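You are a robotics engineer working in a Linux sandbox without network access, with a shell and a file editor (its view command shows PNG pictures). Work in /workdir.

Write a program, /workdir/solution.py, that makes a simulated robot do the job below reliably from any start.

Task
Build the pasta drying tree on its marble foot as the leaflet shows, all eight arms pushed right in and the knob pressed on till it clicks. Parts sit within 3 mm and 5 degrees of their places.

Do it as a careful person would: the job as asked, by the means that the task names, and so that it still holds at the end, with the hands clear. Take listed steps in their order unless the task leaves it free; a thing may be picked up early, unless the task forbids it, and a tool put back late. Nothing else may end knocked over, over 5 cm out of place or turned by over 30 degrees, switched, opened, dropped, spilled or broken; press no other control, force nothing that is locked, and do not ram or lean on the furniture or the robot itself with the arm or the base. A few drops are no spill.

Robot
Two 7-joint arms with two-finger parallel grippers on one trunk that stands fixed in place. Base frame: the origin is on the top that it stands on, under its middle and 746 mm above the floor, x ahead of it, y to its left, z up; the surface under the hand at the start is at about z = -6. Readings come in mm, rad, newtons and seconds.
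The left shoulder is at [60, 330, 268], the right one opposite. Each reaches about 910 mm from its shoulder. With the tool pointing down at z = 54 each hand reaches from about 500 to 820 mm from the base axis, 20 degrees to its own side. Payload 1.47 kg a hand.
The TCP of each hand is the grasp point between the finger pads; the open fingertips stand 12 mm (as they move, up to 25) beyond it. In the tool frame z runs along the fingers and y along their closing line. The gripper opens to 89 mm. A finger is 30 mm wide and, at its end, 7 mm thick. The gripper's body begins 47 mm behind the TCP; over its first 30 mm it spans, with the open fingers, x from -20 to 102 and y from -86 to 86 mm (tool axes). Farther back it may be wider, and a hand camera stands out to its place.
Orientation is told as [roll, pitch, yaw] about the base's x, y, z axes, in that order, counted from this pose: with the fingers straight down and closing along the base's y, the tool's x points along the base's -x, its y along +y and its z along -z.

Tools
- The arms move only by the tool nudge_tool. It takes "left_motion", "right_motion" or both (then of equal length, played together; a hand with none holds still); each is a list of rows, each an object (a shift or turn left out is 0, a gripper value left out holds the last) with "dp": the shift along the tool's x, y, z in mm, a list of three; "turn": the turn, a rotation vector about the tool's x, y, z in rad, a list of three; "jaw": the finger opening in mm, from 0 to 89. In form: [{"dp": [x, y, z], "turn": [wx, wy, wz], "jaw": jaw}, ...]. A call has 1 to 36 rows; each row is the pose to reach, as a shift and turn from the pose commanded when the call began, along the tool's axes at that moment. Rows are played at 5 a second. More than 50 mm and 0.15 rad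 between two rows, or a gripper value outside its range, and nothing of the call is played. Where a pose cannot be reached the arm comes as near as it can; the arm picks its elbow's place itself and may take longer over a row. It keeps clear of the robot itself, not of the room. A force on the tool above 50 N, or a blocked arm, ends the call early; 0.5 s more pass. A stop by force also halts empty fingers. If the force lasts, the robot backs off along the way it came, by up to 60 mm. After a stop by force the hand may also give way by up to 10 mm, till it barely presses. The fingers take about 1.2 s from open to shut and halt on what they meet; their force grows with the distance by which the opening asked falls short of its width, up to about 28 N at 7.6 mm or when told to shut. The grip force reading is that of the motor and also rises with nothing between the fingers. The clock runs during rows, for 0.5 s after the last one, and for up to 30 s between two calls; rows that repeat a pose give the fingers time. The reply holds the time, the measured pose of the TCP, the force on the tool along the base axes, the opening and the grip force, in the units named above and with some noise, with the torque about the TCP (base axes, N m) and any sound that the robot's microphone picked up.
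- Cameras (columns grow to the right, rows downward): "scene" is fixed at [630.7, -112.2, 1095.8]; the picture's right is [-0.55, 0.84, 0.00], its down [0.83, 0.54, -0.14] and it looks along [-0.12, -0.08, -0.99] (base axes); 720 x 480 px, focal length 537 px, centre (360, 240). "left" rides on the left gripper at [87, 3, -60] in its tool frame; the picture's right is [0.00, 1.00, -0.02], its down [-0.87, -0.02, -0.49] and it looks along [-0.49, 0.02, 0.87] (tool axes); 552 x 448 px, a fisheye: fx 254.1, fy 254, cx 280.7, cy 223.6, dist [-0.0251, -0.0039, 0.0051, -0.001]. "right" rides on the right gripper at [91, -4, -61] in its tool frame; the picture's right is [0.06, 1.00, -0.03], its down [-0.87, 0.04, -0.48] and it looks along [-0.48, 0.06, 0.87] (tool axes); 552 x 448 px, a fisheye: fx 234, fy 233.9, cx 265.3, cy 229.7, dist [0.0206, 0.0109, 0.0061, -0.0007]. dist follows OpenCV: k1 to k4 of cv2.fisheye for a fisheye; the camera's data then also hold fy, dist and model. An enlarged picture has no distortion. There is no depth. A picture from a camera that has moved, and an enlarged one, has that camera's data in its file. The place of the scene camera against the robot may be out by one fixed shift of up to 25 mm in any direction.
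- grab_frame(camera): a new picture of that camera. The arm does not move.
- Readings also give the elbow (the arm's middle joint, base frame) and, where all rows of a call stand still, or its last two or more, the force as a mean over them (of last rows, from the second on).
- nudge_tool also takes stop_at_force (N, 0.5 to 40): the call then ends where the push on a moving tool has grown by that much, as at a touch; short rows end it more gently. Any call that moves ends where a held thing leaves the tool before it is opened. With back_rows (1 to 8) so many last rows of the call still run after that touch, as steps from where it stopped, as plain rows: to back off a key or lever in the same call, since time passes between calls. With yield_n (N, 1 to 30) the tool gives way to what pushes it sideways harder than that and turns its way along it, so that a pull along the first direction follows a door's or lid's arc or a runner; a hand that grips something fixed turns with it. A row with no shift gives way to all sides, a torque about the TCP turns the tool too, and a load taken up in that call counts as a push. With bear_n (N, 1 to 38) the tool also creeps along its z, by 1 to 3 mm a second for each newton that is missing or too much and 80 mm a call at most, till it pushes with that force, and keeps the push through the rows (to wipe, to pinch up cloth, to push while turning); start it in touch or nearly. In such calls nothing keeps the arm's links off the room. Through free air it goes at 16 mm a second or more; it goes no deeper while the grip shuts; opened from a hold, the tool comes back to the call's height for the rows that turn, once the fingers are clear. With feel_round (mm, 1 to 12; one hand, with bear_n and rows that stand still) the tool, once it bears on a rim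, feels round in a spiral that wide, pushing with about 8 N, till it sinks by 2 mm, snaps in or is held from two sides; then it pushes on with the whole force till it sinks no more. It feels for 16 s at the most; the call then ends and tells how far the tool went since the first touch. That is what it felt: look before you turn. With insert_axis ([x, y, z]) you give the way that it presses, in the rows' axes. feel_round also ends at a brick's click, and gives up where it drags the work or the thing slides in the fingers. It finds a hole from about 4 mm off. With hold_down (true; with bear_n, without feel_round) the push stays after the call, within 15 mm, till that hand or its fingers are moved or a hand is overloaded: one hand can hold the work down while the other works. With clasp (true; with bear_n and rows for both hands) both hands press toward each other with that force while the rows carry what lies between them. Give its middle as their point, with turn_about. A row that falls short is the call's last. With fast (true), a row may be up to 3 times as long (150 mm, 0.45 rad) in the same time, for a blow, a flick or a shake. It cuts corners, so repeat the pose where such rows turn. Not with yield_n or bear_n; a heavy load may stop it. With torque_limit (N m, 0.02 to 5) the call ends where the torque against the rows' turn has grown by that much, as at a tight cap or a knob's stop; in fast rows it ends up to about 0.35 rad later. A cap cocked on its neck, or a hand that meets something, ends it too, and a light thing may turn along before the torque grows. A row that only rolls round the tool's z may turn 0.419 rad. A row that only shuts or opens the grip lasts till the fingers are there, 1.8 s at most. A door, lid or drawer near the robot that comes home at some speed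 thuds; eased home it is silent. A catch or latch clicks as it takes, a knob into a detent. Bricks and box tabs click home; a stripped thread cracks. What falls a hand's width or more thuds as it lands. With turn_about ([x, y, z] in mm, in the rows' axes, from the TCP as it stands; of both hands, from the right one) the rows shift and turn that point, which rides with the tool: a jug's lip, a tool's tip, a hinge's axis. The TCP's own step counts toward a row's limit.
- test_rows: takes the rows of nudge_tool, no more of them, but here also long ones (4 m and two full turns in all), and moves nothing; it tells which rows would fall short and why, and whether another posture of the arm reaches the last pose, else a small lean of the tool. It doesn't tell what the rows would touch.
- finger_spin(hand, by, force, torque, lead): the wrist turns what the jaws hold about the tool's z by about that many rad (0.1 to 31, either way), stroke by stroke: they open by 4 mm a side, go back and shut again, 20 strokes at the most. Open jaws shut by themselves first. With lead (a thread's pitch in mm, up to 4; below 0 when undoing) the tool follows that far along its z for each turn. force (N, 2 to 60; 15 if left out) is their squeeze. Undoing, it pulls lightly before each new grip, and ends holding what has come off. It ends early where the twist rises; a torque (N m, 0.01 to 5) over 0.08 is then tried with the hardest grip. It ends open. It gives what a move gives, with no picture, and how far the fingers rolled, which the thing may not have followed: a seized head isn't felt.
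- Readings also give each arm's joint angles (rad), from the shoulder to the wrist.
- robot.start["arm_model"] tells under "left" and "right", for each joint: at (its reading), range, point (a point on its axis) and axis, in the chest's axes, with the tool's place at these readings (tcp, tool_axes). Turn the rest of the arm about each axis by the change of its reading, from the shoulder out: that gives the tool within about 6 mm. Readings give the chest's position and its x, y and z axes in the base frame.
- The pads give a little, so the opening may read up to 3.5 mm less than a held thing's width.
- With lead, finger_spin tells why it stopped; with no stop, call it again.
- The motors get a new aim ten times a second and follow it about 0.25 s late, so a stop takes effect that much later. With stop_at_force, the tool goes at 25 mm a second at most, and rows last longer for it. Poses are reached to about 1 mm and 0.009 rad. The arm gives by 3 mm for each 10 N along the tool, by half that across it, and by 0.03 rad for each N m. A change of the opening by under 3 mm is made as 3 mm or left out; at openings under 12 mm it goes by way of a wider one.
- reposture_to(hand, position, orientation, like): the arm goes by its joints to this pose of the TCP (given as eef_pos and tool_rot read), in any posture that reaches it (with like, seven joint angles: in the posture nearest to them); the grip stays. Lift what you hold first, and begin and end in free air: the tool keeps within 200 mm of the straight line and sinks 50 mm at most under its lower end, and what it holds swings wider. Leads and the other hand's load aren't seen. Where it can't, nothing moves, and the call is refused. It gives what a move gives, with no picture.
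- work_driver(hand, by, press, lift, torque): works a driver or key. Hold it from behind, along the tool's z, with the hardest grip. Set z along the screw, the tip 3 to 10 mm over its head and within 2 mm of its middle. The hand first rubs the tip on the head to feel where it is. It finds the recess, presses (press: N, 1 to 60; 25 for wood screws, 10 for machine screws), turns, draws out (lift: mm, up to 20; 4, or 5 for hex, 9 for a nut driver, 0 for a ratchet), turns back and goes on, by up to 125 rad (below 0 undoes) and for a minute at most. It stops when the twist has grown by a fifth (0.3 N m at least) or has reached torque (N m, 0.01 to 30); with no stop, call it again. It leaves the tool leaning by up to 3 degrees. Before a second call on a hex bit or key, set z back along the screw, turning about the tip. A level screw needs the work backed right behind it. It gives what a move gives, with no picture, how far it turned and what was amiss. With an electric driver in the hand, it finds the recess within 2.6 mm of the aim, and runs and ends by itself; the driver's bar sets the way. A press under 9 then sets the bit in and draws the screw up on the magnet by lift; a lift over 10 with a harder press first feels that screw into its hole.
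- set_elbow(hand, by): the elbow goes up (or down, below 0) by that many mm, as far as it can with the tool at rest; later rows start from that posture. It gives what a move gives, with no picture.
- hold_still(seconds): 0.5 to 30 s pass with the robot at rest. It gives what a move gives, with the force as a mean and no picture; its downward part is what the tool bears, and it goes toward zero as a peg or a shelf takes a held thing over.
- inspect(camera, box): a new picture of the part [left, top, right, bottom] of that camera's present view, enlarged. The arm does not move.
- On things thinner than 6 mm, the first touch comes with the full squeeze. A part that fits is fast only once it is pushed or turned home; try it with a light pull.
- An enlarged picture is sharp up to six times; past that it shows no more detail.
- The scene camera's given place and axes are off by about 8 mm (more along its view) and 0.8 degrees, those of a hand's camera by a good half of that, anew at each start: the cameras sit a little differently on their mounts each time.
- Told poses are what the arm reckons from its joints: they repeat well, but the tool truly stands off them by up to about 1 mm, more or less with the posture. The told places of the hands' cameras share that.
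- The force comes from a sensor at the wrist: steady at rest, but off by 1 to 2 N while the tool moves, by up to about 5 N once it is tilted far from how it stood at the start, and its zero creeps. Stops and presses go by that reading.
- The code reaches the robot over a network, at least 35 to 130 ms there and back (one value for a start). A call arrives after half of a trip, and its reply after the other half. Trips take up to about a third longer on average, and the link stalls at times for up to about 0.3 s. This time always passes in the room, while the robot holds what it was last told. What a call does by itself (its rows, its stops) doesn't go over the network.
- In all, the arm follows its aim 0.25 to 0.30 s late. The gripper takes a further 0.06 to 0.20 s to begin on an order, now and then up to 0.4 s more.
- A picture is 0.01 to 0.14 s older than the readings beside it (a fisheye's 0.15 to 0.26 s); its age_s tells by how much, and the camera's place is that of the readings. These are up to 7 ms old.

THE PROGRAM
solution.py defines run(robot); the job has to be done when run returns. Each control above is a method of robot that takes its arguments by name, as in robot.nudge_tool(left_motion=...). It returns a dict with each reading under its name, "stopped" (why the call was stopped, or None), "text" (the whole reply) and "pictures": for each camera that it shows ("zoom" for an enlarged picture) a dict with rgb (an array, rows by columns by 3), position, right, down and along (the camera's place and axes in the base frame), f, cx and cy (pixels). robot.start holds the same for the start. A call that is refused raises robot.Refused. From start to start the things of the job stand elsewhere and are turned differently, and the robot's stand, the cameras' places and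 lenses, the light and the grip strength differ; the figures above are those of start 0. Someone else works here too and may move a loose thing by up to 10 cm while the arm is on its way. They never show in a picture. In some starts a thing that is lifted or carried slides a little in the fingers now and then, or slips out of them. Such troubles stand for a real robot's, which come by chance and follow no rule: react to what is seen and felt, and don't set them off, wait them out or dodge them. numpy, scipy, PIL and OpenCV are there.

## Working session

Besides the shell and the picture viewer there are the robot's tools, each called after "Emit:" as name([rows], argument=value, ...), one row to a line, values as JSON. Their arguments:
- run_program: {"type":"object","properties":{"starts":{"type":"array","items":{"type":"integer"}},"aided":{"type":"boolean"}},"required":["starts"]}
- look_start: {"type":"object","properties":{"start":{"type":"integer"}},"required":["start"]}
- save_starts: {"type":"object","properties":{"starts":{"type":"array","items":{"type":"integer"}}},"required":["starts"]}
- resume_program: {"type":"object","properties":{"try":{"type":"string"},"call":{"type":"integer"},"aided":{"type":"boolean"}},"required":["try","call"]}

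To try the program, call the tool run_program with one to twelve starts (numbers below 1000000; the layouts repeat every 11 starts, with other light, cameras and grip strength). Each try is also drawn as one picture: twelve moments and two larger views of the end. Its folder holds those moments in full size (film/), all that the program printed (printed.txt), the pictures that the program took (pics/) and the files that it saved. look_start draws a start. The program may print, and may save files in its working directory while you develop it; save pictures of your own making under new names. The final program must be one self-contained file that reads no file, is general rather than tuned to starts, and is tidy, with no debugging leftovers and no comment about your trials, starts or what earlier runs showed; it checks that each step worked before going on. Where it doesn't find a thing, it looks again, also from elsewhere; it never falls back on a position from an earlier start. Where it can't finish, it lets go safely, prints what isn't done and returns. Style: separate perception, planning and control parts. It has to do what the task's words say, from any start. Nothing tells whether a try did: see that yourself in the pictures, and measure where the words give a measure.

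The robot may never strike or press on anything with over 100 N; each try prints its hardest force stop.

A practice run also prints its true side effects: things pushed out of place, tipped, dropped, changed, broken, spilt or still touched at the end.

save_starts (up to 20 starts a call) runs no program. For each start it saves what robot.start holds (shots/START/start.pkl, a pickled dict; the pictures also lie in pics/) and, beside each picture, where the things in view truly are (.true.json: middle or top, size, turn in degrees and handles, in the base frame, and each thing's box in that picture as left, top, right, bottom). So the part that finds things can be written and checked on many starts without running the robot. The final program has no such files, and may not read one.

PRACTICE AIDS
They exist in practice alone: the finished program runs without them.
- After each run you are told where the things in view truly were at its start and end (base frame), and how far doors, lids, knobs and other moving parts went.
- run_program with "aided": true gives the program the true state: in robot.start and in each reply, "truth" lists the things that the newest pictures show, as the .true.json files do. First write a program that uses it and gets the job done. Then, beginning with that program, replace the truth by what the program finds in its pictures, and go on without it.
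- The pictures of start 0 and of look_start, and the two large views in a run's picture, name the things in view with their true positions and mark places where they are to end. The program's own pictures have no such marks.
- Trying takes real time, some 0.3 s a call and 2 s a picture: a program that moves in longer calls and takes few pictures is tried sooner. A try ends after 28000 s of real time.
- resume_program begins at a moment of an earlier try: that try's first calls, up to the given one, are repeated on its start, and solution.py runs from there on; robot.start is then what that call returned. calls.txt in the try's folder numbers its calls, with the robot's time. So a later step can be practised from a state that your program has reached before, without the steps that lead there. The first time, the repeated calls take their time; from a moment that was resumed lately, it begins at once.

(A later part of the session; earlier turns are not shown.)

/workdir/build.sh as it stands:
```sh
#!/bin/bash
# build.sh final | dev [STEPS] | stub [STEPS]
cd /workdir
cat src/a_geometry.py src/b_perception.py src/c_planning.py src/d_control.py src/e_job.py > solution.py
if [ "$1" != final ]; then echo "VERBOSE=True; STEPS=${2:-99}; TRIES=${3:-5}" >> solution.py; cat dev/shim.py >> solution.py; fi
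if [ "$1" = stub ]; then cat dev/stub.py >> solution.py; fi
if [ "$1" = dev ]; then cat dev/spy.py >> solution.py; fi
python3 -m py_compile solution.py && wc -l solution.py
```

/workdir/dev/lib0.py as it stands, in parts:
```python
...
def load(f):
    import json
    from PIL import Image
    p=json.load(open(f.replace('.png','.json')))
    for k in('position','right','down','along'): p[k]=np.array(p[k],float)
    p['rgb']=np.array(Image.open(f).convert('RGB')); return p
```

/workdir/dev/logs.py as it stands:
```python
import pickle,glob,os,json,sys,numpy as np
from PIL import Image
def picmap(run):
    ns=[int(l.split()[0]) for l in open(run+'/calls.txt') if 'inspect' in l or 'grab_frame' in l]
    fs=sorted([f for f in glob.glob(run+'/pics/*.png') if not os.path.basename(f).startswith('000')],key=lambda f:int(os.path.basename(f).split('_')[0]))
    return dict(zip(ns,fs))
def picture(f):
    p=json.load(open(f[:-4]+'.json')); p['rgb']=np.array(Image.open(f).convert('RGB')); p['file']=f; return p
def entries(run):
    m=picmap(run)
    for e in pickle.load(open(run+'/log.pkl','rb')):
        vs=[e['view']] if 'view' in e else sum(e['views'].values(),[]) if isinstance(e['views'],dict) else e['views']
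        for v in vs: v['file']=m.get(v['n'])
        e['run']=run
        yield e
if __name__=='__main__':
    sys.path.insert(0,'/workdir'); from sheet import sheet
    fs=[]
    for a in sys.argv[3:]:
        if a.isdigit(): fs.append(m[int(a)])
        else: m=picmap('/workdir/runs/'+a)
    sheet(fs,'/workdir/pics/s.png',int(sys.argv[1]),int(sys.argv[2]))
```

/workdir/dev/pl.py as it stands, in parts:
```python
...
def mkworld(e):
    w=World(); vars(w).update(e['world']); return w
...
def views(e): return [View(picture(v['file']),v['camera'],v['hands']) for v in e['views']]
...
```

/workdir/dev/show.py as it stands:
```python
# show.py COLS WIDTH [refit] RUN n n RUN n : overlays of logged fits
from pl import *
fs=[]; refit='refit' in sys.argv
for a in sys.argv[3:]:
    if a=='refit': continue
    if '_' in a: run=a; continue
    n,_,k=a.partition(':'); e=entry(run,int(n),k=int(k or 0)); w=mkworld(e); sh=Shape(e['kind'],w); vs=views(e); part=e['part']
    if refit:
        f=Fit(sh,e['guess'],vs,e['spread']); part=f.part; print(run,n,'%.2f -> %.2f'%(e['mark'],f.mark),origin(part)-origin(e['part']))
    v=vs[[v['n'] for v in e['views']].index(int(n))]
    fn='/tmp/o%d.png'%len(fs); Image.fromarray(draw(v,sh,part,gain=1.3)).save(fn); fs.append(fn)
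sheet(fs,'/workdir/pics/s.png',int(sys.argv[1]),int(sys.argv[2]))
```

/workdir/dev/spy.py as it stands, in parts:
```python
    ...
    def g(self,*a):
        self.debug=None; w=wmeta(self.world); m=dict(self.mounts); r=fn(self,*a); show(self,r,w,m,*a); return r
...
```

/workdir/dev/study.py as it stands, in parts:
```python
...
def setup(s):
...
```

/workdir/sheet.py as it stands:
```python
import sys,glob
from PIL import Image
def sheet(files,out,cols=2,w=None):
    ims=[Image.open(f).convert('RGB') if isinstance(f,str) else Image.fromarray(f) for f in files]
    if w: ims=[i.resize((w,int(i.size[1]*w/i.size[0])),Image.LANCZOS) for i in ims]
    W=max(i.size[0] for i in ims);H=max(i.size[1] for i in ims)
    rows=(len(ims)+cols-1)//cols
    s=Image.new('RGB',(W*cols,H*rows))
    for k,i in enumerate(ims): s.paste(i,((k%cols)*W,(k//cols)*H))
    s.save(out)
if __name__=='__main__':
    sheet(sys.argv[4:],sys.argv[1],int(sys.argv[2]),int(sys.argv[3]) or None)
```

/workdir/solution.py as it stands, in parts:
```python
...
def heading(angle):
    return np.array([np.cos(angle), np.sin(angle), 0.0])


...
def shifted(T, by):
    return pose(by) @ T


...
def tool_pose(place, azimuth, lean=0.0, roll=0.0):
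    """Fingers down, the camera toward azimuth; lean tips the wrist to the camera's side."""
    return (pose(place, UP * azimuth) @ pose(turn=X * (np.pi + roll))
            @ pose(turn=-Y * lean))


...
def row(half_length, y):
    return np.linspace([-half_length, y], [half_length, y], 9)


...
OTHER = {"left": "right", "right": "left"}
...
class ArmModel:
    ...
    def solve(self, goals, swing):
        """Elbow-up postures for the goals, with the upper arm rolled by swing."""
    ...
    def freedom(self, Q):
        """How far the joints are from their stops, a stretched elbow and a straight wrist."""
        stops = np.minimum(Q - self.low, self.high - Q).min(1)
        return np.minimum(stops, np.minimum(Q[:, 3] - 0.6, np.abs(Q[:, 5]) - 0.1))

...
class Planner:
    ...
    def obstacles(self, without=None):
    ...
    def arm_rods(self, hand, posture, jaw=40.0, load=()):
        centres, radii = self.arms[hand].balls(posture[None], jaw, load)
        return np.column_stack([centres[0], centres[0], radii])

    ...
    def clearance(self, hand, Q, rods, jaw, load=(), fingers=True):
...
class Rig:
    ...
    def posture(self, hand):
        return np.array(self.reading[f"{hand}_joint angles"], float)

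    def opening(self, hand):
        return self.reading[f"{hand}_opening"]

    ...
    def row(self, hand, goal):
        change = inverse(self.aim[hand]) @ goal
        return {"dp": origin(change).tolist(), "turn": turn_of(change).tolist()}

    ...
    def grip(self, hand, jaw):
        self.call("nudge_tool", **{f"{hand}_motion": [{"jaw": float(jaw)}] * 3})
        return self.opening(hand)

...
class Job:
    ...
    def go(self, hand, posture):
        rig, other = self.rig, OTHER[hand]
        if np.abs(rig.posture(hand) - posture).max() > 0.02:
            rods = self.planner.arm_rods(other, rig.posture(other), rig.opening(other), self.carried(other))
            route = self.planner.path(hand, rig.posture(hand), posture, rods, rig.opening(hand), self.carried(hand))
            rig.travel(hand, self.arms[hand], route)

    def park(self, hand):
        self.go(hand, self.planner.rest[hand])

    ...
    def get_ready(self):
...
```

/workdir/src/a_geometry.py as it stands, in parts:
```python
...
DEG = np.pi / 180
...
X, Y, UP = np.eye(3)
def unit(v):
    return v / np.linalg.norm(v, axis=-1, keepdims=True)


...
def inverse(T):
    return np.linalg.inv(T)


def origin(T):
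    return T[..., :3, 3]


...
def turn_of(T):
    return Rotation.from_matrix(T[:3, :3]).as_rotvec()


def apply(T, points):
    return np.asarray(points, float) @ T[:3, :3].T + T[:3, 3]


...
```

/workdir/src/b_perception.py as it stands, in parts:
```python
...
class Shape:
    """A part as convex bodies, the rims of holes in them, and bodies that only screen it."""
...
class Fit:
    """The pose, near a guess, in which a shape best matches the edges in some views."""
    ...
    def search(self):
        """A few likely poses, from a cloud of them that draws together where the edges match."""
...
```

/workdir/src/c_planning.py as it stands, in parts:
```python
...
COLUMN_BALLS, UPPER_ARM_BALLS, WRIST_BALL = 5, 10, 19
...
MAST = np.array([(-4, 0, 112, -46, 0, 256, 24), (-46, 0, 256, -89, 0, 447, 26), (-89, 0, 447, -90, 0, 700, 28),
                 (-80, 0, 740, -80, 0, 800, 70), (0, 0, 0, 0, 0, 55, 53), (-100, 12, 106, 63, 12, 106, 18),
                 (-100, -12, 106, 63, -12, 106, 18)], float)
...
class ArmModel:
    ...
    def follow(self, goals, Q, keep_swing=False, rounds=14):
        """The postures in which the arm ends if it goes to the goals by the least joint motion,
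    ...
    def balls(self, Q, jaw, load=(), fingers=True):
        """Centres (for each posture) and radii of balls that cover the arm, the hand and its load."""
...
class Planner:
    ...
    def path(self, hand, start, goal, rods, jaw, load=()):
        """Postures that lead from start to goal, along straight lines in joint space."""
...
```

```bash
cd /workdir; for s in 7 2; do sed -n '/## the_post/,/## the_head/p' runs/028_start$s/printed.txt | grep "set_post foot\|check_hold\|lower\|grasp\|aim_load" | cut -c1-150 | head -24; done; python3 dev/show.py 3 600 028_start7 103 102 028_start0 83
```

```text
   . 95 grasp nud r 121.3 [498.1  71.6  26.8] F [ 0.4 -0.6 -0.1] M [0.05, 0.02, 0.05] o 56.1  
   . 96 grasp nud r 123.4 [498.   71.7  26.7] F [ 0.3 -0.7  0.1] M [0.01, -0.02, 0.03] o 24.8  
  fit set_post foot n [102] mark 0.95 at [430.5 -68.4  22.2] moved [-0.9 -0.4  0.4] [0.1 0.  0. ] err [-0.5  0.7  0.9] yaw -0.1 tilt 0.1/0
  fit check_hold post n [103] mark 0.80 at [431.2 -68.5 147.5] moved [ 0.4 -0.1  1. ] [-0.  -1.4 -0. ] err [-0.8 -1.5 -0.5] yaw 0.6 tilt 1.3/0
   . 104 aim_load nud r 136.3 [436.8 -51.3 144. ] F [ 0.   0.3 -1.4] M [-0.08, 0.02, 0.0] o 24.8  
   . 105 lower nud r 138.6 [437.  -50.6 137.3] F [-0.2  0.1 -0.2] M [-0.11, 0.05, 0.01] o 24.5  ["stopped in row 9 (right hand): the force on the tool
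  fit check_hold post n [107] mark 0.79 at [430.3 -68.5 130.6] moved [ 0.1 -0.   0.3] [-0.2 -0.1 -0. ] err [-0.7 -1.5 -1.4] yaw -0.3 tilt 0.4/1
   . 108 aim_load nud r 142.1 [438.2 -51.5 144.2] F [-0.2  0.4 -1.2] M [-0.06, -0.02, 0.03] o 24.5  
   . 109 lower nud r 144.4 [439.1 -51.  137.4] F [-0.1  0.   0. ] M [-0.06, 0.05, -0.02] o 24.8  ["stopped in row 9 (right hand): the force on the too
  fit check_hold post n [111] mark 0.79 at [433.1 -68.3 130.9] moved [-0.  -0.  -0.1] [-0.2 -0.  -0. ] err [-0.9 -1.3 -1.1] yaw -0.3 tilt 0.3/1
   . 112 aim_load nud r 147.9 [433.1 -51.8 143.9] F [ 0.1 -0.1 -1.2] M [-0.04, 0.03, -0.02] o 24.8  
   . 113 aim_load nud r 149.2 [433.6 -50.7 144.1] F [ 0.1 -0.1 -1.1] M [-0.02, -0.03, 0.01] o 24.8  
   . 114 lower nud r 151.6 [434.  -50.3 137. ] F [-0.1 -0.1  0.2] M [-0.04, 0.03, -0.01] o 24.8  ["stopped in row 9 (right hand): the force on the too
  fit check_hold post n [116] mark 0.80 at [427.6 -68.1 131.2] moved [-0. -0.  0.] [-0. -0. -0.] err [-0.4 -1.1 -0.8] yaw -0.0 tilt 0.3/1
   . 117 aim_load nud r 155.1 [436.5 -49.5 144.2] F [-0.1 -0.1 -1. ] M [0.01, -0.01, 0.01] o 24.8  
   . 118 aim_load nud r 156.3 [435.4 -49.6 143.8] F [-0.2 -0.2 -1. ] M [0.0, -0.02, 0.01] o 24.8  
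   . 119 lower nud r 158.5 [436.1 -49.2 137.4] F [-0.4 -0.7  0.7] M [-0.08, 0.05, 0.01] o 24.8  ["stopped in row 8 (right hand): the force on the tool
  fit check_hold post n [121] mark 0.83 at [429.3 -66.2 130.7] moved [ 0.   0.  -0.1] [ 0.  0. -0.] err [-0.7 -1.2 -0.3] yaw -0.1 tilt 0.4/2
   . 122 aim_load nud r 162.1 [436.5 -54.1 144.1] F [ 0.1 -0.1 -1. ] M [-0.01, 0.01, -0.02] o 24.8  
   . 123 aim_load nud r 163.4 [436.5 -52.9 143.9] F [ 0.2  0.2 -0.9] M [-0.05, 0.01, 0.0] o 24.8  
   . 124 lower nud r 165.9 [436.6 -53.4 135.3] F [-1.1 -1.   0.6] M [-0.16, 0.09, 0.01] o 24.8  ["stopped in row 9 (right hand): the force on the tool
  fit check_hold post n [126] mark 0.80 at [431.1 -70.2 128.5] moved [-0.   0.   0.1] [ 0. -0. -0.] err [-0.9 -1.2 -0.5] yaw -0.1 tilt 0.3/1
   . 127 aim_load nud r 169.4 [439.2 -50.6 144. ] F [-0.1  0.2 -0.8] M [-0.03, -0.01, 0.01] o 24.8  
   . 128 aim_load nud r 170.7 [440.3 -51.9 143.8] F [ 0.1  0.1 -0.9] M [-0.03, 0.02, 0.0] o 24.8  
   . 94 grasp nud r 120.5 [395.3  92.   22.8] F [-0.6 -0.2 -0.6] M [0.1, -0.04, -0.07] o 55.9  
   . 95 grasp nud r 122.5 [395.2  91.9  22.9] F [-0.6 -0.4 -0.4] M [0.05, -0.07, -0.1] o 24.0  
  fit set_post foot n [101] mark 0.96 at [366.  -98.2  18.5] moved [ 0.  -0.5  0.4] [-0.  -0.2 -0. ] err [ 0.  -0.2  0.4] yaw -0.1 tilt 0.2/0
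  fit check_hold post n [102] mark 0.82 at [365.7 -98.4 143.4] moved [-0.   0.1  0.8] [ 0.1 -1.3 -0.1] err [-1.3 -1.4 -0.6] yaw -0.2 tilt 1.2/180
   . 103 aim_load nud r 135.1 [382.6 -90.5 137.9] F [-1.  -0.1  0.7] M [0.11, -0.25, 0.04] o 24.0  
   . 104 lower nud r 137.3 [383.1 -90.1 131.6] F [-1.2 -0.4  2.5] M [0.08, -0.2, 0.05] o 24.0  ["stopped in row 8 (right hand): the force on the tool 
  fit check_hold post n [106] mark 0.84 at [366.  -98.4 125.6] moved [ 0.   0.  -0.4] [ 0.   0.1 -0. ] err [-1.  -0.4 -1.4] yaw -0.3 tilt 0.3/179
   . 107 aim_load nud r 140.7 [383.5 -90.5 138. ] F [-0.9 -0.1  0.9] M [0.08, -0.28, 0.07] o 24.0  
   . 108 aim_load nud r 142.0 [384.6 -89.3 137.7] F [-1.2 -0.1  1. ] M [0.1, -0.29, 0.06] o 24.0  
   . 109 lower nud r 144.2 [385.3 -88.8 131.7] F [-1.5 -0.4  2.5] M [0.05, -0.19, 0.06] o 24.0  ["stopped in row 8 (right hand): the force on the tool
  fit check_hold post n [111] mark 0.87 at [369.  -97.3 126.1] moved [ 0.   0.  -0.2] [-0.   0.1 -0. ] err [-1.  -0.3 -0.9] yaw -0.7 tilt 0.2/179
   . 112 aim_load nud r 147.7 [379.5 -91.5 137.3] F [-1.  -0.1  0.8] M [0.11, -0.27, 0.03] o 24.0  
   . 113 aim_load nud r 148.8 [380.4 -89.4 137.1] F [-0.9 -0.2  1. ] M [0.11, -0.27, 0.05] o 24.0  
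   . 114 lower nud r 151.2 [380.4 -90.  129.6] F [-1.5 -1.1  2.6] M [-0.04, -0.14, 0.03] o 24.0  ["stopped in row 9 (right hand): the force on the too
  fit check_hold post n [116] mark 0.87 at [364.2 -97.2 124.5] moved [ 0.   0.  -0.1] [0. 0. 0.] err [-1.8 -0.2 -0.5] yaw -0.1 tilt 0.1/179
   . 117 aim_load nud r 154.6 [381.7 -88.5 137.5] F [-1.   0.1  0.8] M [0.07, -0.25, 0.05] o 24.0  
   . 118 aim_load nud r 155.8 [381.8 -88.5 137.6] F [-0.9  0.   0.9] M [0.08, -0.26, 0.05] o 24.0  
   . 119 lower nud r 158.0 [381.9 -88.1 131.6] F [-1.  -0.2  2. ] M [0.07, -0.23, 0.06] o 24.0  ["stopped in row 8 (right hand): the force on the tool
  fit check_hold post n [121] mark 0.82 at [364.4 -96.3 125.9] moved [-0.1  0.   0.5] [-0.  -0.2  0.1] err [-1.6 -1.3 -1.1] yaw 0.1 tilt 0.5/178
   . 122 aim_load nud r 161.5 [382.5 -92.2 137.6] F [-0.8  0.   0.9] M [0.08, -0.27, 0.06] o 24.0  
   . 123 lower nud r 163.6 [383.1 -91.8 131. ] F [-1.3 -0.1  1.2] M [0.04, -0.17, 0.07] o 24.0  ["stopped in row 8 (right hand): the force on the tool
  fit check_hold post n [125] mark 0.84 at [ 365.9 -100.3  125.8] moved [ 0.  -0.  -0.1] [-0.   0.1 -0. ] err [-1.1 -1.3 -1.2] yaw -0.4 tilt 0.2/179
   . 126 aim_load nud r 167.0 [384.9 -90.8 137.7] F [-0.9  0.1  0.8] M [0.07, -0.26, 0.07] o 24.0  
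   . 127 lower nud r 169.2 [385.9 -90.3 131.5] F [-1.2 -0.2  2.4] M [0.04, -0.19, 0.06] o 24.0  ["stopped in row 8 (right hand): the force on the tool
```

View /workdir/pics/s.png

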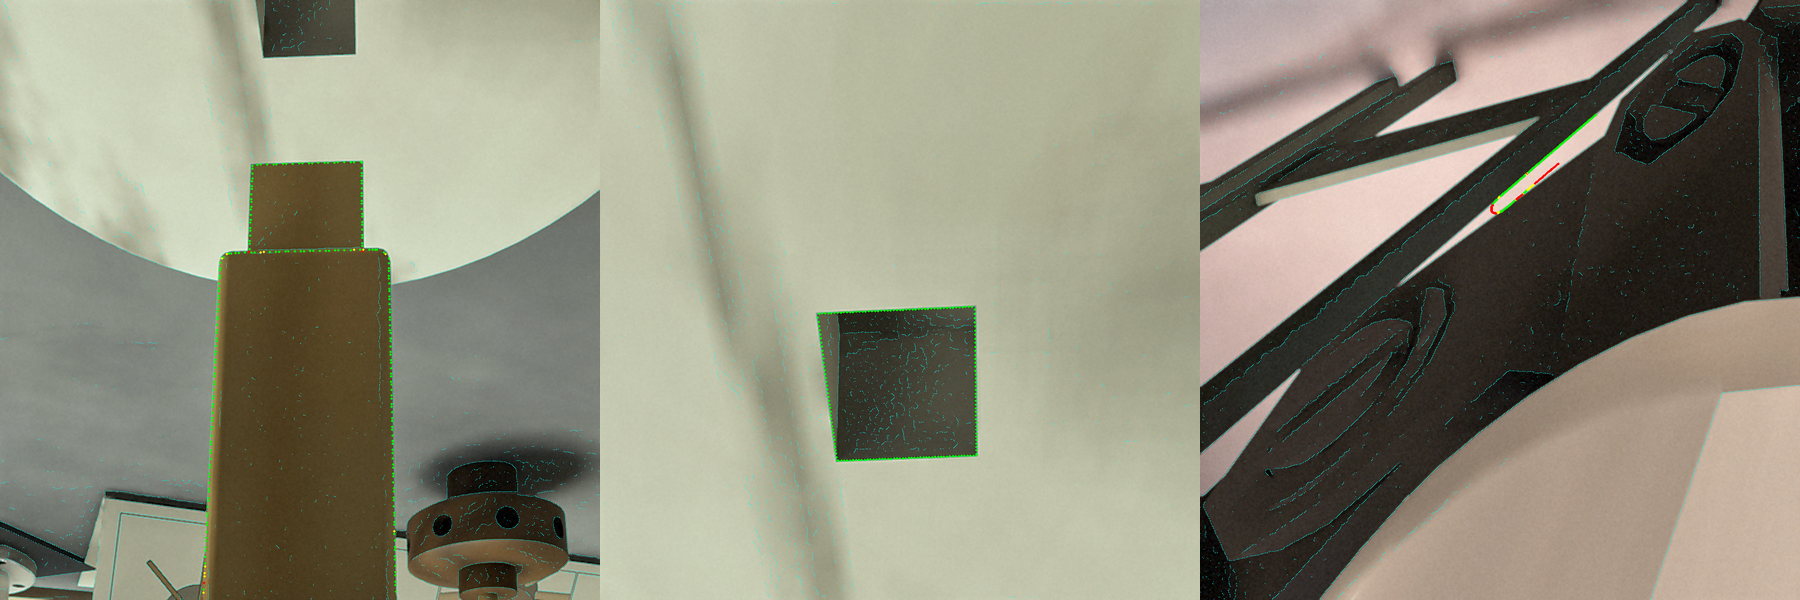

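```bash
cd /workdir/dev; export OMP_NUM_THREADS=1 OPENBLAS_NUM_THREADS=1; cat > p8.py <<'E'
from pl import *
import pl
runs=['028_start%d'%k for k in(0,1,2,3,4,7,8,10)]
def first(run,who,kind): return [e for e in entries('/workdir/runs/'+run) if e['f']=='fit' and e['kind']==kind and e['who']==who][0]
if sys.argv[1]=='post':
  es=[first(r,'check_hold','post') for r in runs]; vs=[views(e) for e in es]
  for pw in(26,25.8):
    for tw in(18,17.8,17.6,17.4):
        pl.POST_WIDTH=pw; pl.TENON_WIDTH=tw; R=[]
        for e,v in zip(es,vs):
            w=mkworld(e); f=Fit(Shape('post',w),e['guess'],v,e['spread']); c=inverse(e['guess'])@f.part
            R.append([f.mark,*origin(c),*apply(c,[0,0,-90*w.scale])[:2],turn_of(c)[1]/DEG])
        print(pw,tw,np.mean(R,0),np.std(R,0))
else:
  es=[first(r,'set_post','foot') for r in runs]; vs=[views(e) for e in es]
  for h in(18.3,18.4,18.5,18.6):
    pl.FOOT_HOLE=h; R=[]
    for e,v in zip(es,vs):
        w=mkworld(e); f=Fit(Shape('foot',w),e['guess'],v,(8,8,8,.3,.3,5)); d=origin(f.part)-origin(e['guess']); u=unit((origin(v[0].camera)-origin(f.part))*[1,1,0])
        R.append([f.mark,d@u,d@np.cross(UP,u),d[2]])
    print(h,np.mean(R,0),np.std(R,0))
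E
python3 p8.py post & python3 p8.py foot; wait; cd ..; for s in 0 1 2 3 4 7 8 10; do sed -n '/## the_post/,/## the_head/p' runs/028_start$s/printed.txt | grep -c "lower" ; done | xargs;  sed -n '/## the_post/,/## the_head/p' runs/028_start0/printed.txt | tail -12 | cut -c1-140
```

```text
18.3 [0.97 0.66 0.12 1.16] [0.02 0.6  0.45 1.06]
18.4 [0.97 0.06 0.12 0.48] [0.02 0.56 0.45 1.02]
18.5 [ 0.97 -0.58  0.12 -0.25] [0.02 0.6  0.45 1.09]
18.6 [ 0.97 -1.2   0.12 -0.96] [0.02 0.62 0.45 1.1 ]
26 18 [ 0.82  0.74  0.11 -0.75  2.39  0.1  -1.08] [0.05 0.43 0.19 0.56 0.81 0.28 0.53]
26 17.8 [ 0.79  1.1   0.11 -0.56  1.8   0.09 -0.46] [0.06 0.5  0.2  0.43 1.09 0.25 0.86]
26 17.6 [ 0.79  0.95  0.1  -0.27  1.52  0.04 -0.37] [0.05 0.41 0.19 0.53 0.69 0.24 0.54]
26 17.4 [ 0.77  0.73  0.12 -0.19  1.18  0.02 -0.29] [0.06 0.4  0.19 0.64 0.72 0.23 0.4 ]
25.8 18 [ 0.83 -0.57  0.11 -0.12  1.47  0.11 -1.33] [0.05 0.41 0.18 0.52 1.21 0.27 0.82]
25.8 17.8 [ 0.79 -0.01  0.11 -0.12  1.36  0.11 -0.9 ] [0.06 0.47 0.17 0.48 1.2  0.25 0.89]
25.8 17.6 [ 0.77  0.13  0.11  0.08  0.98  0.07 -0.55] [0.06 0.44 0.16 0.48 0.95 0.23 0.8 ]
25.8 17.4 [ 0.77 -0.13  0.11  0.23  0.64  0.07 -0.5 ] [0.06 0.49 0.17 0.65 0.76 0.24 0.51]
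1 9 7 3 3 9 3 3
   . 102 bring rep l 131.2 [ 263.9 -199.8  176.3] F [-0.2  0.  -1.1] M [-0.03, -0.01, 0.01] o 24.8 dq 0.04 
   . 103 bring nud l 132.4 [ 263.9 -199.6  176.1] F [-0.2  0.1 -1.1] M [-0.03, -0.02, 0.03] o 24.8  
  fit set_post foot n [104] mark 0.97 at [ 251.4 -211.5   20. ] moved [0.  0.5 0.2] [0.1 0.1 0.8] err [0.4 0.5 1.6] yaw 0.5 tilt 0.1/0
  fit check_hold post n [105] mark 0.83 at [ 251.6 -212.8  147.1] moved [-0.7  0.   0.2] [-0.   0.   0.3] err [-0.4 -0.8  1.1] yaw -0.1 tilt
   . 106 aim_load nud l 134.9 [ 263.5 -198.4  139.5] F [ 0.1 -0.1 -1. ] M [0.01, 0.01, -0.02] o 24.8  
   . 107 aim_load nud l 136.2 [ 263.3 -198.6  140.6] F [ 0.1 -0.  -0.8] M [0.02, 0.01, -0.01] o 24.8  
   . 108 lower nud l 140.2 [ 263.6 -198.9  115.9] F [-1.3  0.8  6.8] M [0.07, 0.26, -0.02] o 24.8  
   . 109 shift_foot nud l 144.7 [ 339.4 -171.2  114.9] F [-5.6 -1.4  0.3] M [0.0, 0.38, 0.0] o 25.2  
   . 110 shift_foot nud l 146.1 [ 337.7 -171.3  115.1] F [ 0.1  1.1 -1.5] M [0.15, -0.06, -0.04] o 24.8  
   . 111 let_go nud l 148.0 [ 337.1 -172.2  116. ] F [ 0.3  0.4 -0.6] M [-0.04, 0.06, -0.01] o 54.8  
   . 112 let_go nud l 149.6 [ 371.7 -136.   165.7] F [ 0.   0.4 -0.2] M [-0.05, 0.01, 0.02] o 55.2  
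## the_head call 112 t 149.6 real 223
```

```bash
cd /workdir; grep -h -A1 "REFUSED" runs/028_*/printed.txt | cut -c1-330 | grep -v "^--" | awk '!/REFUSED/{print substr($0,1,70) substr($0,170)} /REFUSED/{print substr($0,27)}' | head -40; grep -c REFUSED runs/028_*/printed.txt | xargs; grep -h "would meet" runs/02[3-8]*/printed.txt | wc -l
```

```text
{'position': [168.29, 256.01, 104.65], 'orientation': [-0.0, -0.15, -2.53], 'like': [0.59, 1.05, 1.2, 1.44, -0.85, 1.37, 1.21]} [0.595, 0.923, 1.18, 1.391, -0.712, 1.436, 1.141]
{'position': [168.29, 256.01, 104.65], 'orientation': [-0.0, -0.15, -2.53], 'like': [0.59, 1.05, 1.2, 1.44, -0.85, 1.37, 1.21]} [0.595, 0.923, 1.18, 1.391, -0.712, 1.436, 1.141]
   . 597 close_in nud r 921.1 [170.3 254.9 119.4] F [-1.3  0.9  0.3] Mow 3: the arm would meet the robot's body; short by 15.0 mm and 0.0 rad)"]
{'position': [168.29, 256.01, 104.65], 'orientation': [-0.0, -0.15, -2.53], 'like': [0.59, 1.05, 1.2, 1.44, -0.85, 1.37, 1.21]} [0.663, 0.855, 1.077, 1.344, -0.609, 1.435, 1.091]
{'position': [168.29, 256.01, 104.65], 'orientation': [-0.0, -0.15, -2.53], 'like': [0.59, 1.05, 1.2, 1.44, -0.85, 1.37, 1.21]} [0.663, 0.855, 1.077, 1.344, -0.609, 1.435, 1.091]
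   . 599 close_in nud r 926.3 [170.1 256.6 119.8] F [-0.6  1.  -0.3] Mow 3: the arm would meet the robot's body; short by 16.0 mm and 0.0 rad)"]
{'position': [168.29, 256.01, 104.65], 'orientation': [-0.0, -0.15, -2.53], 'like': [0.59, 1.05, 1.2, 1.44, -0.85, 1.37, 1.21]} [0.653, 0.906, 1.052, 1.436, -0.665, 1.325, 1.127]
{'position': [168.29, 256.01, 104.65], 'orientation': [-0.0, -0.15, -2.53], 'like': [0.59, 1.05, 1.2, 1.44, -0.85, 1.37, 1.21]} [0.653, 0.906, 1.052, 1.436, -0.665, 1.325, 1.127]
   . 601 close_in nud r 929.5 [169.4 256.3 121.2] F [-1.   0.8  0.2] Mow 1: the arm would meet the robot's body; short by 17.0 mm and 0.0 rad)"]
{'position': [52.25, -145.71, 168.03], 'orientation': [0.0, -0.0, -2.09], 'like': [1.0, 0.11, 0.6, 2.12, -0.07, 0.94, 2.69]} [0.351, -0.215, 0.271, 2.072, -0.01, 1.288, 1.038]
   . 138 close_in rep l 176.3 [346.    3.4 260.9] F [ 0.1 -0.3  0.4] M
{'position': [52.25, -145.71, 168.03], 'orientation': [0.0, -0.0, -2.09], 'like': [1.0, 0.11, 0.6, 2.12, -0.07, 0.94, 2.69]} [0.639, 0.03, 0.719, 2.105, -0.068, 1.028, 2.285]
   . 141 close_in nud l 181.0 [  95.9 -135.8  178.6] F [ 0.3 -0.2  0.3w 4: the arm would meet the other arm; short by 21.0 mm and 0.035 rad)']
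{'position': [52.25, -145.71, 168.03], 'orientation': [0.0, -0.0, -2.09], 'like': [1.0, 0.11, 0.6, 2.12, -0.07, 0.94, 2.69]} [0.716, -0.014, 0.78, 2.019, -0.005, 1.134, 2.484]
{'position': [75.8, -143.56, 205.1], 'orientation': [0.01, 0.0, -2.12], 'like': [0.86, 0.05, 0.69, 2.07, -0.04, 1.04, 2.59]} [0.716, -0.014, 0.78, 2.019, -0.005, 1.134, 2.484]
   . 143 close_in nud l 184.5 [  93.8 -137.4  235.6] F [ 0.1 -0.2  0.4ow 1: the arm would meet the other arm; short by 16.0 mm and 0.017 rad)']
{'position': [52.25, -145.71, 168.03], 'orientation': [0.0, -0.0, -2.09], 'like': [1.0, 0.11, 0.6, 2.12, -0.07, 0.94, 2.69]} [0.702, -0.14, 0.744, 1.906, 0.084, 1.344, 2.414]
{'position': [81.46, -138.44, 243.64], 'orientation': [0.01, 0.0, -2.11], 'like': [0.85, -0.02, 0.67, 2.01, 0.01, 1.14, 2.55]} [0.702, -0.14, 0.744, 1.906, 0.084, 1.344, 2.414]
   . 146 close_in nud l 190.0 [  82.8 -136.5  250.7] F [ 0.3 -0.2  0.6w 3: the arm would meet the other arm; short by 8.0 mm and 0.0 rad)']
{'position': [52.25, -145.71, 168.03], 'orientation': [0.0, -0.0, -2.09], 'like': [1.0, 0.11, 0.6, 2.12, -0.07, 0.94, 2.69]} [0.73, -0.047, 0.819, 2.169, 0.042, 1.004, 2.569]
{'position': [59.12, -133.42, 185.7], 'orientation': [-0.0, -0.01, -2.1], 'like': [0.87, 0.03, 0.71, 2.14, -0.02, 0.97, 2.63]} [0.73, -0.047, 0.819, 2.169, 0.042, 1.004, 2.569]
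   . 149 close_in nud l 195.0 [  59.6 -132.4  186.5] F [ 0.1 -0.3  0.3
{'position': [52.25, -145.71, 168.03], 'orientation': [0.0, -0.0, -2.09], 'like': [1.0, 0.11, 0.6, 2.12, -0.07, 0.94, 2.69]} [0.738, 0.026, 0.834, 2.147, -0.014, 0.972, 2.628]
   . 150 close_in nud l 195.9 [  59.6 -132.3  186.5] F [0.2 0.  0.4] Mw 1: the arm would meet the other arm; short by 24.0 mm and 0.017 rad)']
runs/028_start0/printed.txt:0 runs/028_start1/printed.txt:0 runs/028_start10/printed.txt:0 runs/028_start2/printed.txt:6 runs/028_start3/printed.txt:9 runs/028_start4/printed.txt:0 runs/028_start7/printed.txt:0 runs/028_start8/printed.txt:0
46
```

```bash
cd /workdir; cat > dev/x1.py <<'E'

import pickle,time
def run(robot):
    job=Job(robot); rig,pl,w=job.rig,job.planner,job.world
    job.get_ready(); w.outline=[(500,-250),(450,150)]
    rnd=np.random.default_rng(int(abs(robot.start['left_eef_pos'][0]*1000+robot.start['pictures']['left']['position'][1]*100))); out=[]; t0=time.time()
    while time.time()-t0<420:
        hand=['left','right'][rnd.integers(2)]; arm=job.arms[hand]; o=OTHER[hand]; jaw=[18,50,50][rnd.integers(3)]
        target=[np.zeros(3),job.arms[o].base,job.arms[o].base,arm.base][rnd.integers(4)]
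        rods=np.vstack([pl.obstacles(),pl.arm_rods(o,pl.rest[o])])
        for _ in range(200):
            a=rnd.uniform(-1.9,1.9); T=tool_pose(target+heading(a)*rnd.uniform(150,260)+UP*125,rnd.uniform(0,7),rnd.choice([0,0,.2,.35,-.3]))
            Q,ok=arm.solve(T[None],rnd.choice([0,.6,-.6]))
            if ok[0] and arm.freedom(Q)[0]>.25 and abs(Q[0,0])<1.6 and 35<pl.clearance(hand,Q,rods,jaw)[0]: break
        else: continue
        try:
            job.park(o); rig.grip(hand,jaw); job.go(hand,Q[0])
        except Setback as e: print(e); continue
        T=rig.aim[hand]
        for k in range(7):
            down=-UP*rnd.choice([0,50,95,-60]); d=heading(a+np.pi+rnd.normal()*.5)
            P=[shifted(T,down*.5),shifted(T,down)]+[shifted(T,down+d*3.5*j) for j in range(1,35)]
            r=robot.test_rows(**{hand+'_motion':[rig.row(hand,p) for p in P]})
            out.append(dict(hand=hand,q=rig.posture(hand),qo=rig.posture(o),jaw=rig.opening(hand),jawo=rig.opening(o),P=P,text=r['text']))
    pickle.dump(out,open('x.pkl','wb')); print(len(out),[o['text'] for o in out[:3]])
E
./build.sh final; cat dev/x1.py >> solution.py
```

```text
1946 solution.py
```

Emit:
run_program(starts=[6,9,17], aided=true)

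```text
start 6: the program ran to its end; ended at 420 s after 549 calls; force stops 0; side effects: none; picture: runs/029_start6/film.png
truly, at the start (base frame, mm): marble foot middle [417.0, -119.0, 5.0], turned 138.0 degrees; square post middle [525.0, 19.0, 5.0], turned 55.0 degrees; round head middle [462.0, -355.0, 31.0], turned 33.0 degrees; dowel arm middle [683.0, -231.0, 9.0], turned -118.0 degrees; dowel arm middle [646.0, -211.0, 9.0], turned -118.0 degrees; dowel arm middle [608.0, -191.0, 9.0], turned -118.0 degrees; dowel arm middle [571.0, -171.0, 9.0], turned -118.0 degrees; dowel arm middle [274.0, 6.0, 9.0], turned -167.0 degrees; dowel arm middle [265.0, 47.0, 9.0], turned -167.0 degrees; dowel arm middle [255.0, 88.0, 9.0], turned -167.0 degrees; dowel arm middle [245.0, 130.0, 9.0], turned -167.0 degrees; green knob middle [172.0, -132.0, 6.0], turned 43.0 degrees; dowel rest middle [627.0, -201.0, 0.0], turned 152.0 degrees; dowel rest middle [260.0, 68.0, 0.0], turned 103.0 degrees; leaflet middle [298.0, -510.0, 115.0], turned 138.0 degrees
truly, at the end (base frame, mm): marble foot middle [417.0, -119.0, 5.0], turned 138.0 degrees; square post middle [525.0, 19.0, 5.0], turned 55.0 degrees; round head middle [462.0, -355.0, 31.0], turned 33.0 degrees; dowel arm middle [683.0, -231.0, 9.0], turned -118.0 degrees; dowel arm middle [646.0, -211.0, 9.0], turned -118.0 degrees; dowel arm middle [608.0, -191.0, 9.0], turned -118.0 degrees; dowel arm middle [571.0, -171.0, 9.0], turned -118.0 degrees; dowel arm middle [274.0, 6.0, 9.0], turned -167.0 degrees; dowel arm middle [265.0, 47.0, 9.0], turned -167.0 degrees; dowel arm middle [255.0, 88.0, 9.0], turned -167.0 degrees; dowel arm middle [245.0, 130.0, 9.0], turned -167.0 degrees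; green knob middle [172.0, -132.0, 6.0], turned 43.0 degrees; dowel rest middle [260.0, 68.0, 0.0], turned 103.0 degrees
343 ['every row is in reach', 'right hand would fall short: row 32, 33, 34, 35, 36 (row 32: joint 2, 4 at its end (1 is at the shoulder); short by 4.0 mm and 0.0 rad; another posture of the arm reaches the last pose)', "right hand would fall short: row 24, 25, 26, 27, 28, 29, 30, 31, 32, 33, 34, 35, 36 (row 24: the arm would meet the robot's body; short by 4.0 mm and 0.0 rad; another posture of the arm reaches the last pose)"]

start 9: the program ran to its end; ended at 417 s after 539 calls; force stops 0; side effects: none; picture: runs/029_start9/film.png
truly, at the start (base frame, mm): marble foot middle [295.0, -41.0, 5.0], turned 132.0 degrees; square post middle [425.0, 112.0, 5.0], turned 41.0 degrees; round head middle [463.0, -261.0, 32.0], turned -115.0 degrees; dowel arm middle [701.0, -190.0, 10.0], turned -138.0 degrees; dowel arm middle [671.0, -158.0, 10.0], turned -138.0 degrees; dowel arm middle [642.0, -125.0, 10.0], turned -138.0 degrees; dowel arm middle [612.0, -93.0, 10.0], turned -138.0 degrees; dowel arm middle [235.0, 181.0, 10.0], turned -172.0 degrees; dowel arm middle [229.0, 224.0, 10.0], turned -172.0 degrees; dowel arm middle [222.0, 268.0, 10.0], turned -172.0 degrees; dowel arm middle [210.0, 336.0, 5.0], turned -163.0 degrees; green knob middle [112.0, 37.0, 7.0], turned 105.0 degrees; dowel rest middle [225.0, 246.0, 1.0], turned 98.0 degrees; leaflet middle [342.0, -484.0, 125.0], turned 142.0 degrees; dowel rest middle [656.0, -142.0, 1.0], turned 132.0 degrees
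truly, at the end (base frame, mm): marble foot middle [295.0, -41.0, 5.0], turned 132.0 degrees; square post middle [425.0, 112.0, 5.0], turned 41.0 degrees; round head middle [463.0, -261.0, 32.0], turned -115.0 degrees; dowel arm middle [701.0, -190.0, 10.0], turned -138.0 degrees; dowel arm middle [671.0, -158.0, 10.0], turned -138.0 degrees; dowel arm middle [642.0, -125.0, 10.0], turned -138.0 degrees; dowel arm middle [612.0, -93.0, 10.0], turned -138.0 degrees; dowel arm middle [235.0, 181.0, 10.0], turned -172.0 degrees; dowel arm middle [229.0, 224.0, 10.0], turned -172.0 degrees; dowel arm middle [222.0, 268.0, 10.0], turned -172.0 degrees; dowel arm middle [210.0, 336.0, 5.0], turned -163.0 degrees; green knob middle [112.0, 37.0, 7.0], turned 105.0 degrees; dowel rest middle [225.0, 246.0, 1.0], turned 98.0 degrees; semolina crock middle [-258.0, 12.0, 60.0], turned 79.0 degrees
336 ['right hand would fall short: row 29, 30, 31, 32, 33, 34, 35, 36 (row 29: the arm would meet the other arm; short by 6.0 mm and 0.0 rad; no clear posture reaches the last pose from here)', 'right hand would fall short: row 24, 25, 26, 27, 28, 29, 30, 31, 32, 33, 34, 35, 36 (row 24: the arm would meet the other arm; short by 5.0 mm and 0.0 rad; no clear posture reaches the last pose from here; it does with the tool turned by [0.244, -0.087, 0.0] rad about the base axes)', 'every row is in reach']

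start 17: the program ran to its end; ended at 416 s after 529 calls; force stops 0; side effects: none; picture: runs/029_start17/film.png
truly, at the start (base frame, mm): marble foot middle [417.0, -119.0, 5.0], turned 138.0 degrees; square post middle [525.0, 19.0, 5.0], turned 55.0 degrees; round head middle [462.0, -355.0, 31.0], turned 33.0 degrees; dowel arm middle [683.0, -231.0, 9.0], turned -118.0 degrees; dowel arm middle [646.0, -211.0, 9.0], turned -118.0 degrees; dowel arm middle [608.0, -191.0, 9.0], turned -118.0 degrees; dowel arm middle [571.0, -171.0, 9.0], turned -118.0 degrees; dowel arm middle [274.0, 6.0, 9.0], turned -167.0 degrees; dowel arm middle [265.0, 47.0, 9.0], turned -167.0 degrees; dowel arm middle [255.0, 88.0, 9.0], turned -167.0 degrees; dowel arm middle [245.0, 130.0, 9.0], turned -167.0 degrees; green knob middle [172.0, -132.0, 6.0], turned 43.0 degrees; leaflet middle [298.0, -510.0, 115.0], turned 138.0 degrees; dowel rest middle [260.0, 68.0, 0.0], turned 103.0 degrees; dowel rest middle [627.0, -201.0, 0.0], turned 152.0 degrees
truly, at the end (base frame, mm): marble foot middle [417.0, -119.0, 5.0], turned 138.0 degrees; square post middle [525.0, 19.0, 5.0], turned 55.0 degrees; round head middle [462.0, -355.0, 31.0], turned 33.0 degrees; dowel arm middle [683.0, -231.0, 9.0], turned -118.0 degrees; dowel arm middle [646.0, -211.0, 9.0], turned -118.0 degrees; dowel arm middle [608.0, -191.0, 9.0], turned -118.0 degrees; dowel arm middle [571.0, -171.0, 9.0], turned -118.0 degrees; dowel arm middle [274.0, 6.0, 9.0], turned -167.0 degrees; dowel arm middle [265.0, 47.0, 9.0], turned -167.0 degrees; dowel arm middle [255.0, 88.0, 9.0], turned -167.0 degrees; dowel arm middle [245.0, 130.0, 9.0], turned -167.0 degrees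; green knob middle [172.0, -132.0, 6.0], turned 43.0 degrees; leaflet middle [298.0, -510.0, 115.0], turned 138.0 degrees; dowel rest middle [260.0, 68.0, 0.0], turned 103.0 degrees; dowel rest middle [627.0, -201.0, 0.0], turned 152.0 degrees
329 ['every row is in reach', 'every row is in reach', 'every row is in reach']
```

```bash
cd /workdir; export OMP_NUM_THREADS=1 OPENBLAS_NUM_THREADS=1; cat > dev/x2.py <<'E'
exec(open('dev/study.py').read().split("if __name__")[0])
import re,collections
R=collections.defaultdict(list); why_=collections.Counter(); LIM=[]
for s in(6,9,17):
    st,w,pl=setup(s)
    for o in pickle.load(open(f'runs/029_start{s}/x.pkl','rb')):
        m=re.search(r'\(row (\d+): (.*?); short by (\S+)',o['text'])
        if not m: continue
        why_[m[2][:32]]+=1; k=int(m[1])-1
        if 'meet' not in m[2] or k<3: continue
        h=o['hand']; arm=pl.arms[h]; Q=o['q'][None]; P=o['P']; L=shifted(P[k],-unit(origin(P[k])-origin(P[k-1]))*float(m[3]))
        for p in P[:2]+P[2:k-2:4]+[L]: Q,ok=arm.follow(p[None],Q)
        c,r=arm.balls(Q,o['jaw']); c=c[0]
        rods=np.vstack([MAST,pl.arm_rods(OTHER[h],o['qo'],o['jawo'])]); names=['mast%d'%i for i in range(len(MAST))]+['o%d'%i for i in range(60)]
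        best_=(1e9,)
        for b in range(COLUMN_BALLS,len(r)):
            al=rods[:,3:6]-rods[:,:3]; t=np.clip(((c[b]-rods[:,:3])*al).sum(1)/((al**2).sum(1)+1e-9),0,1); g=np.linalg.norm(c[b]-rods[:,:3]-t[:,None]*al,axis=1)-rods[:,6]-r[b]
            best_=min(best_,(g.min(),b,names[g.argmin()]))
            if b>=WRIST_BALL: g=np.linalg.norm(c[b]-c[:10],axis=1)-r[b]-r[:10]; best_=min(best_,(g.min(),b,'own%d'%g.argmin()))
        b=best_[1]; nm=b if b<25 else ['box','box2','cam','cam2'][b-25] if b<29 else ['body1','body2','body3','knuckle','link','f1','f2'][(b-29)%5 if b<39 else 5+(b-39)%2]
        R[best_[2],str(nm),m[2][19:]].append(best_[0]); LIM.append((s,h,Q[0],o['qo'],o['jaw'],m[2]))
print(why_); pickle.dump(LIM,open('/tmp/lim.pkl','wb'))
print(' | '.join('%s-%s %s n%d %d..%d..%d'%(k[0],k[1],k[2].split()[-1][:4],len(v),min(v),np.median(v),max(v)) for k,v in sorted(R.items())))
E
python3 dev/x2.py
```

```text
Counter({'the arm would meet the other arm': 245, "the arm would meet the robot's b": 212, 'the arm is stretched': 19, 'joint 2, 4 at its end (1 is at t': 7, 'joint 4 at its end (1 is at the ': 1})
mast0-cam body n6 -24..-19..-13 | mast1-cam body n2 -21..-20..-19 | mast5-body1 body n8 -41..-29..-20 | mast5-box body n2 -34..-33..-31 | mast5-cam body n1 -24..-24..-24 | mast5-f2 body n1 -23..-23..-23 | mast5-link body n1 -22..-22..-22 | mast6-body1 body n4 -40..-34..-12 | mast6-cam body n1 -23..-23..-23 | mast6-f2 body n3 -23..-13..-5 | mast6-link body n1 -28..-28..-28 | o0-f2 body n4 15..15..29 | o1-knuckle body n1 31..31..31 | o2-cam arm n1 7..7..7 | o2-cam body n3 2..11..13 | o2-f2 arm n2 14..16..18 | o2-knuckle arm n2 17..17..17 | o2-knuckle body n1 18..18..18 | o3-box arm n3 10..12..15 | o3-cam arm n2 -1..6..13 | o3-knuckle arm n2 9..13..17 | o4-box arm n1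 17..17..17 | o4-cam arm n3 -4..0..6 | o4-knuckle arm n4 6..8..11 | o5-18 body n2 -13..-9..-5 | o5-19 arm n9 -74..-19..-4 | o5-19 body n82 -27..0..29 | o5-22 arm n29 -9..-2..2 | o5-22 body n4 3..7..13 | o5-23 arm n40 -7..2..13 | o5-23 body n6 1..11..16 | o5-24 arm n6 1..2..7 | o5-24 body n2 6..14..21 | o5-body1 arm n14 -1..3..10 | o5-body2 arm n2 7..8..9 | o5-body3 arm n23 -3..2..8 | o5-body3 body n5 2..7..11 | o5-box arm n22 0..8..13 | o5-box2 arm n20 -2..6..12 | o5-box2 body n2 14..16..18 | o5-cam arm n14 -15..-1..10 | o5-cam2 arm n8 -6..-1..10 | o5-cam2 body n2 -5..-1..2 | o5-knuckle arm n26 -7..2..15 | o6-18 arm n1 -37..-37..-37 | o6-19 arm n9 -11..-1..10 | o6-19 body n2 -4..-2..0 | o7-18 arm n1 -22..-22..-22 | o7-19 arm n1 6..6..6 | own1-f2 body n3 21..23..23 | own2-cam body n4 -3..3..4 | own2-f2 body n1 13..13..13 | own2-knuckle body n3 13..18..20 | own3-box body n1 15..15..15 | own3-cam body n2 -8..-6..-5 | own5-19 body n3 -8..9..16 | own5-20 body n31 -15..-5..17 | own5-body1 body n3 5..10..11 | own5-box body n2 -14..-11..-8 | own5-box2 body n2 6..10..15 | own5-cam body n9 -26..-23..-1 | own5-knuckle body n2 9..12..14
```

```bash
cd /workdir; grep "fit locate dowel" runs/028_start10/printed.txt | tail -1 | cut -c1-170;  grep "fit locate dowel" runs/028_start1/printed.txt | head -1| cut -c1-170; sed -n '/## arm_8/,$p' runs/028_start7/printed.txt | grep "fit locate\|grasp\|ease" | cut -c1-150| head -20; python3 - <<'E'
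import sys; sys.path.insert(0,'dev')
from pl import *
fs=[]
for r in('028_start10','028_start1'):
    e=[e for e in entries('runs/'+r) if e['f']=='rest'][-1]; n=e['views'][0]['n']; m=picmap('runs/'+r)
    fs+=[m[n-2],e['views'][1]['file']]
m=picmap('runs/028_start7'); k=[n for n in m if n>577]; fs+=[m[k[1]],m[k[2]]]
sheet(fs,'pics/s.png',3,600)
E
```

```text
  fit locate dowel n [583, 585] mark 0.92 at [ 545.  -183.    10.4] moved [ 0.9 -1.7 -1. ] [-0.8 -0.5  1.7] err [-1.   0.  -0.6] yaw 0.4 tilt 90.0/0
  fit locate dowel n [194, 196] mark 0.87 at [237.3  21.6   7.9] moved [ 0.5  2.7 10.3] [-0.5 -3.1  3.8] err [ 0.3 -0.4 -0.1] yaw -0.6 tilt 89.7/0
  fit locate dowel n [584, 586] mark 0.82 at [107.  175.8  10.5] moved [ 0.1 -0.7  0.7] [-0.2  0.2  1.3] err [0.  0.8 0.5] yaw 0.2 tilt 96.5/7
   . 589 grasp nud l 886.8 [107.6 155.   33.3] F [0.2 0.4 1.3] M [-0.05, 0.02, 0.02] o 18.3  ["stopped in row 10 (left hand): the force on the tool ch
   . 590 ease nud l 888.2 [107.5 154.9  34.3] F [0.2 0.3 0.1] M [-0.04, 0.03, 0.03] o 18.3  
  fit locate dowel n [595, 597] mark 0.84 at [107.  176.2  10.1] moved [-0.   0.4 -0.4] [-0.  -0.2  2.5] err [0.  1.2 0.1] yaw 0.2 tilt 96.3/7
   . 600 grasp nud l 904.2 [114.6 160.1  33. ] F [-0.2  0.3  1.2] M [-0.05, 0.01, 0.05] o 18.0  ["stopped in row 10 (left hand): the force on the tool
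   . 601 ease nud l 905.4 [115. 160.  34.] F [ 0.3  0.3 -0.1] M [-0.02, 0.0, 0.05] o 18.3  
  fit locate dowel n [606, 608] mark 0.79 at [106.9 175.8  10.1] moved [-0.1 -0.4 -0. ] [ 0.  -0.   0.5] err [-0.1  0.8  0.1] yaw 0.1 tilt 96.3/7
   . 611 grasp nud l 921.4 [111.  156.9  32.3] F [0.2 0.3 0.7] M [-0.03, 0.01, 0.04] o 18.3  ["stopped in row 10 (left hand): the force on the tool ch
  fit locate dowel n [616, 618] mark 0.84 at [107.  175.5  10.4] moved [ 0.1 -0.4  0.3] [-0.1  0.2  0.5] err [0.  0.5 0.4] yaw 0.2 tilt 96.4/7
   . 621 grasp nud l 936.8 [108.1 154.1  33.2] F [0.1 0.2 1.5] M [-0.02, 0.03, 0.02] o 18.3  ["stopped in row 9 (left hand): the force on the tool cha
   . 622 ease nud l 938.1 [107.9 154.   34.3] F [0.1 0.2 0.1] M [-0.02, 0.0, 0.02] o 18.3  
```

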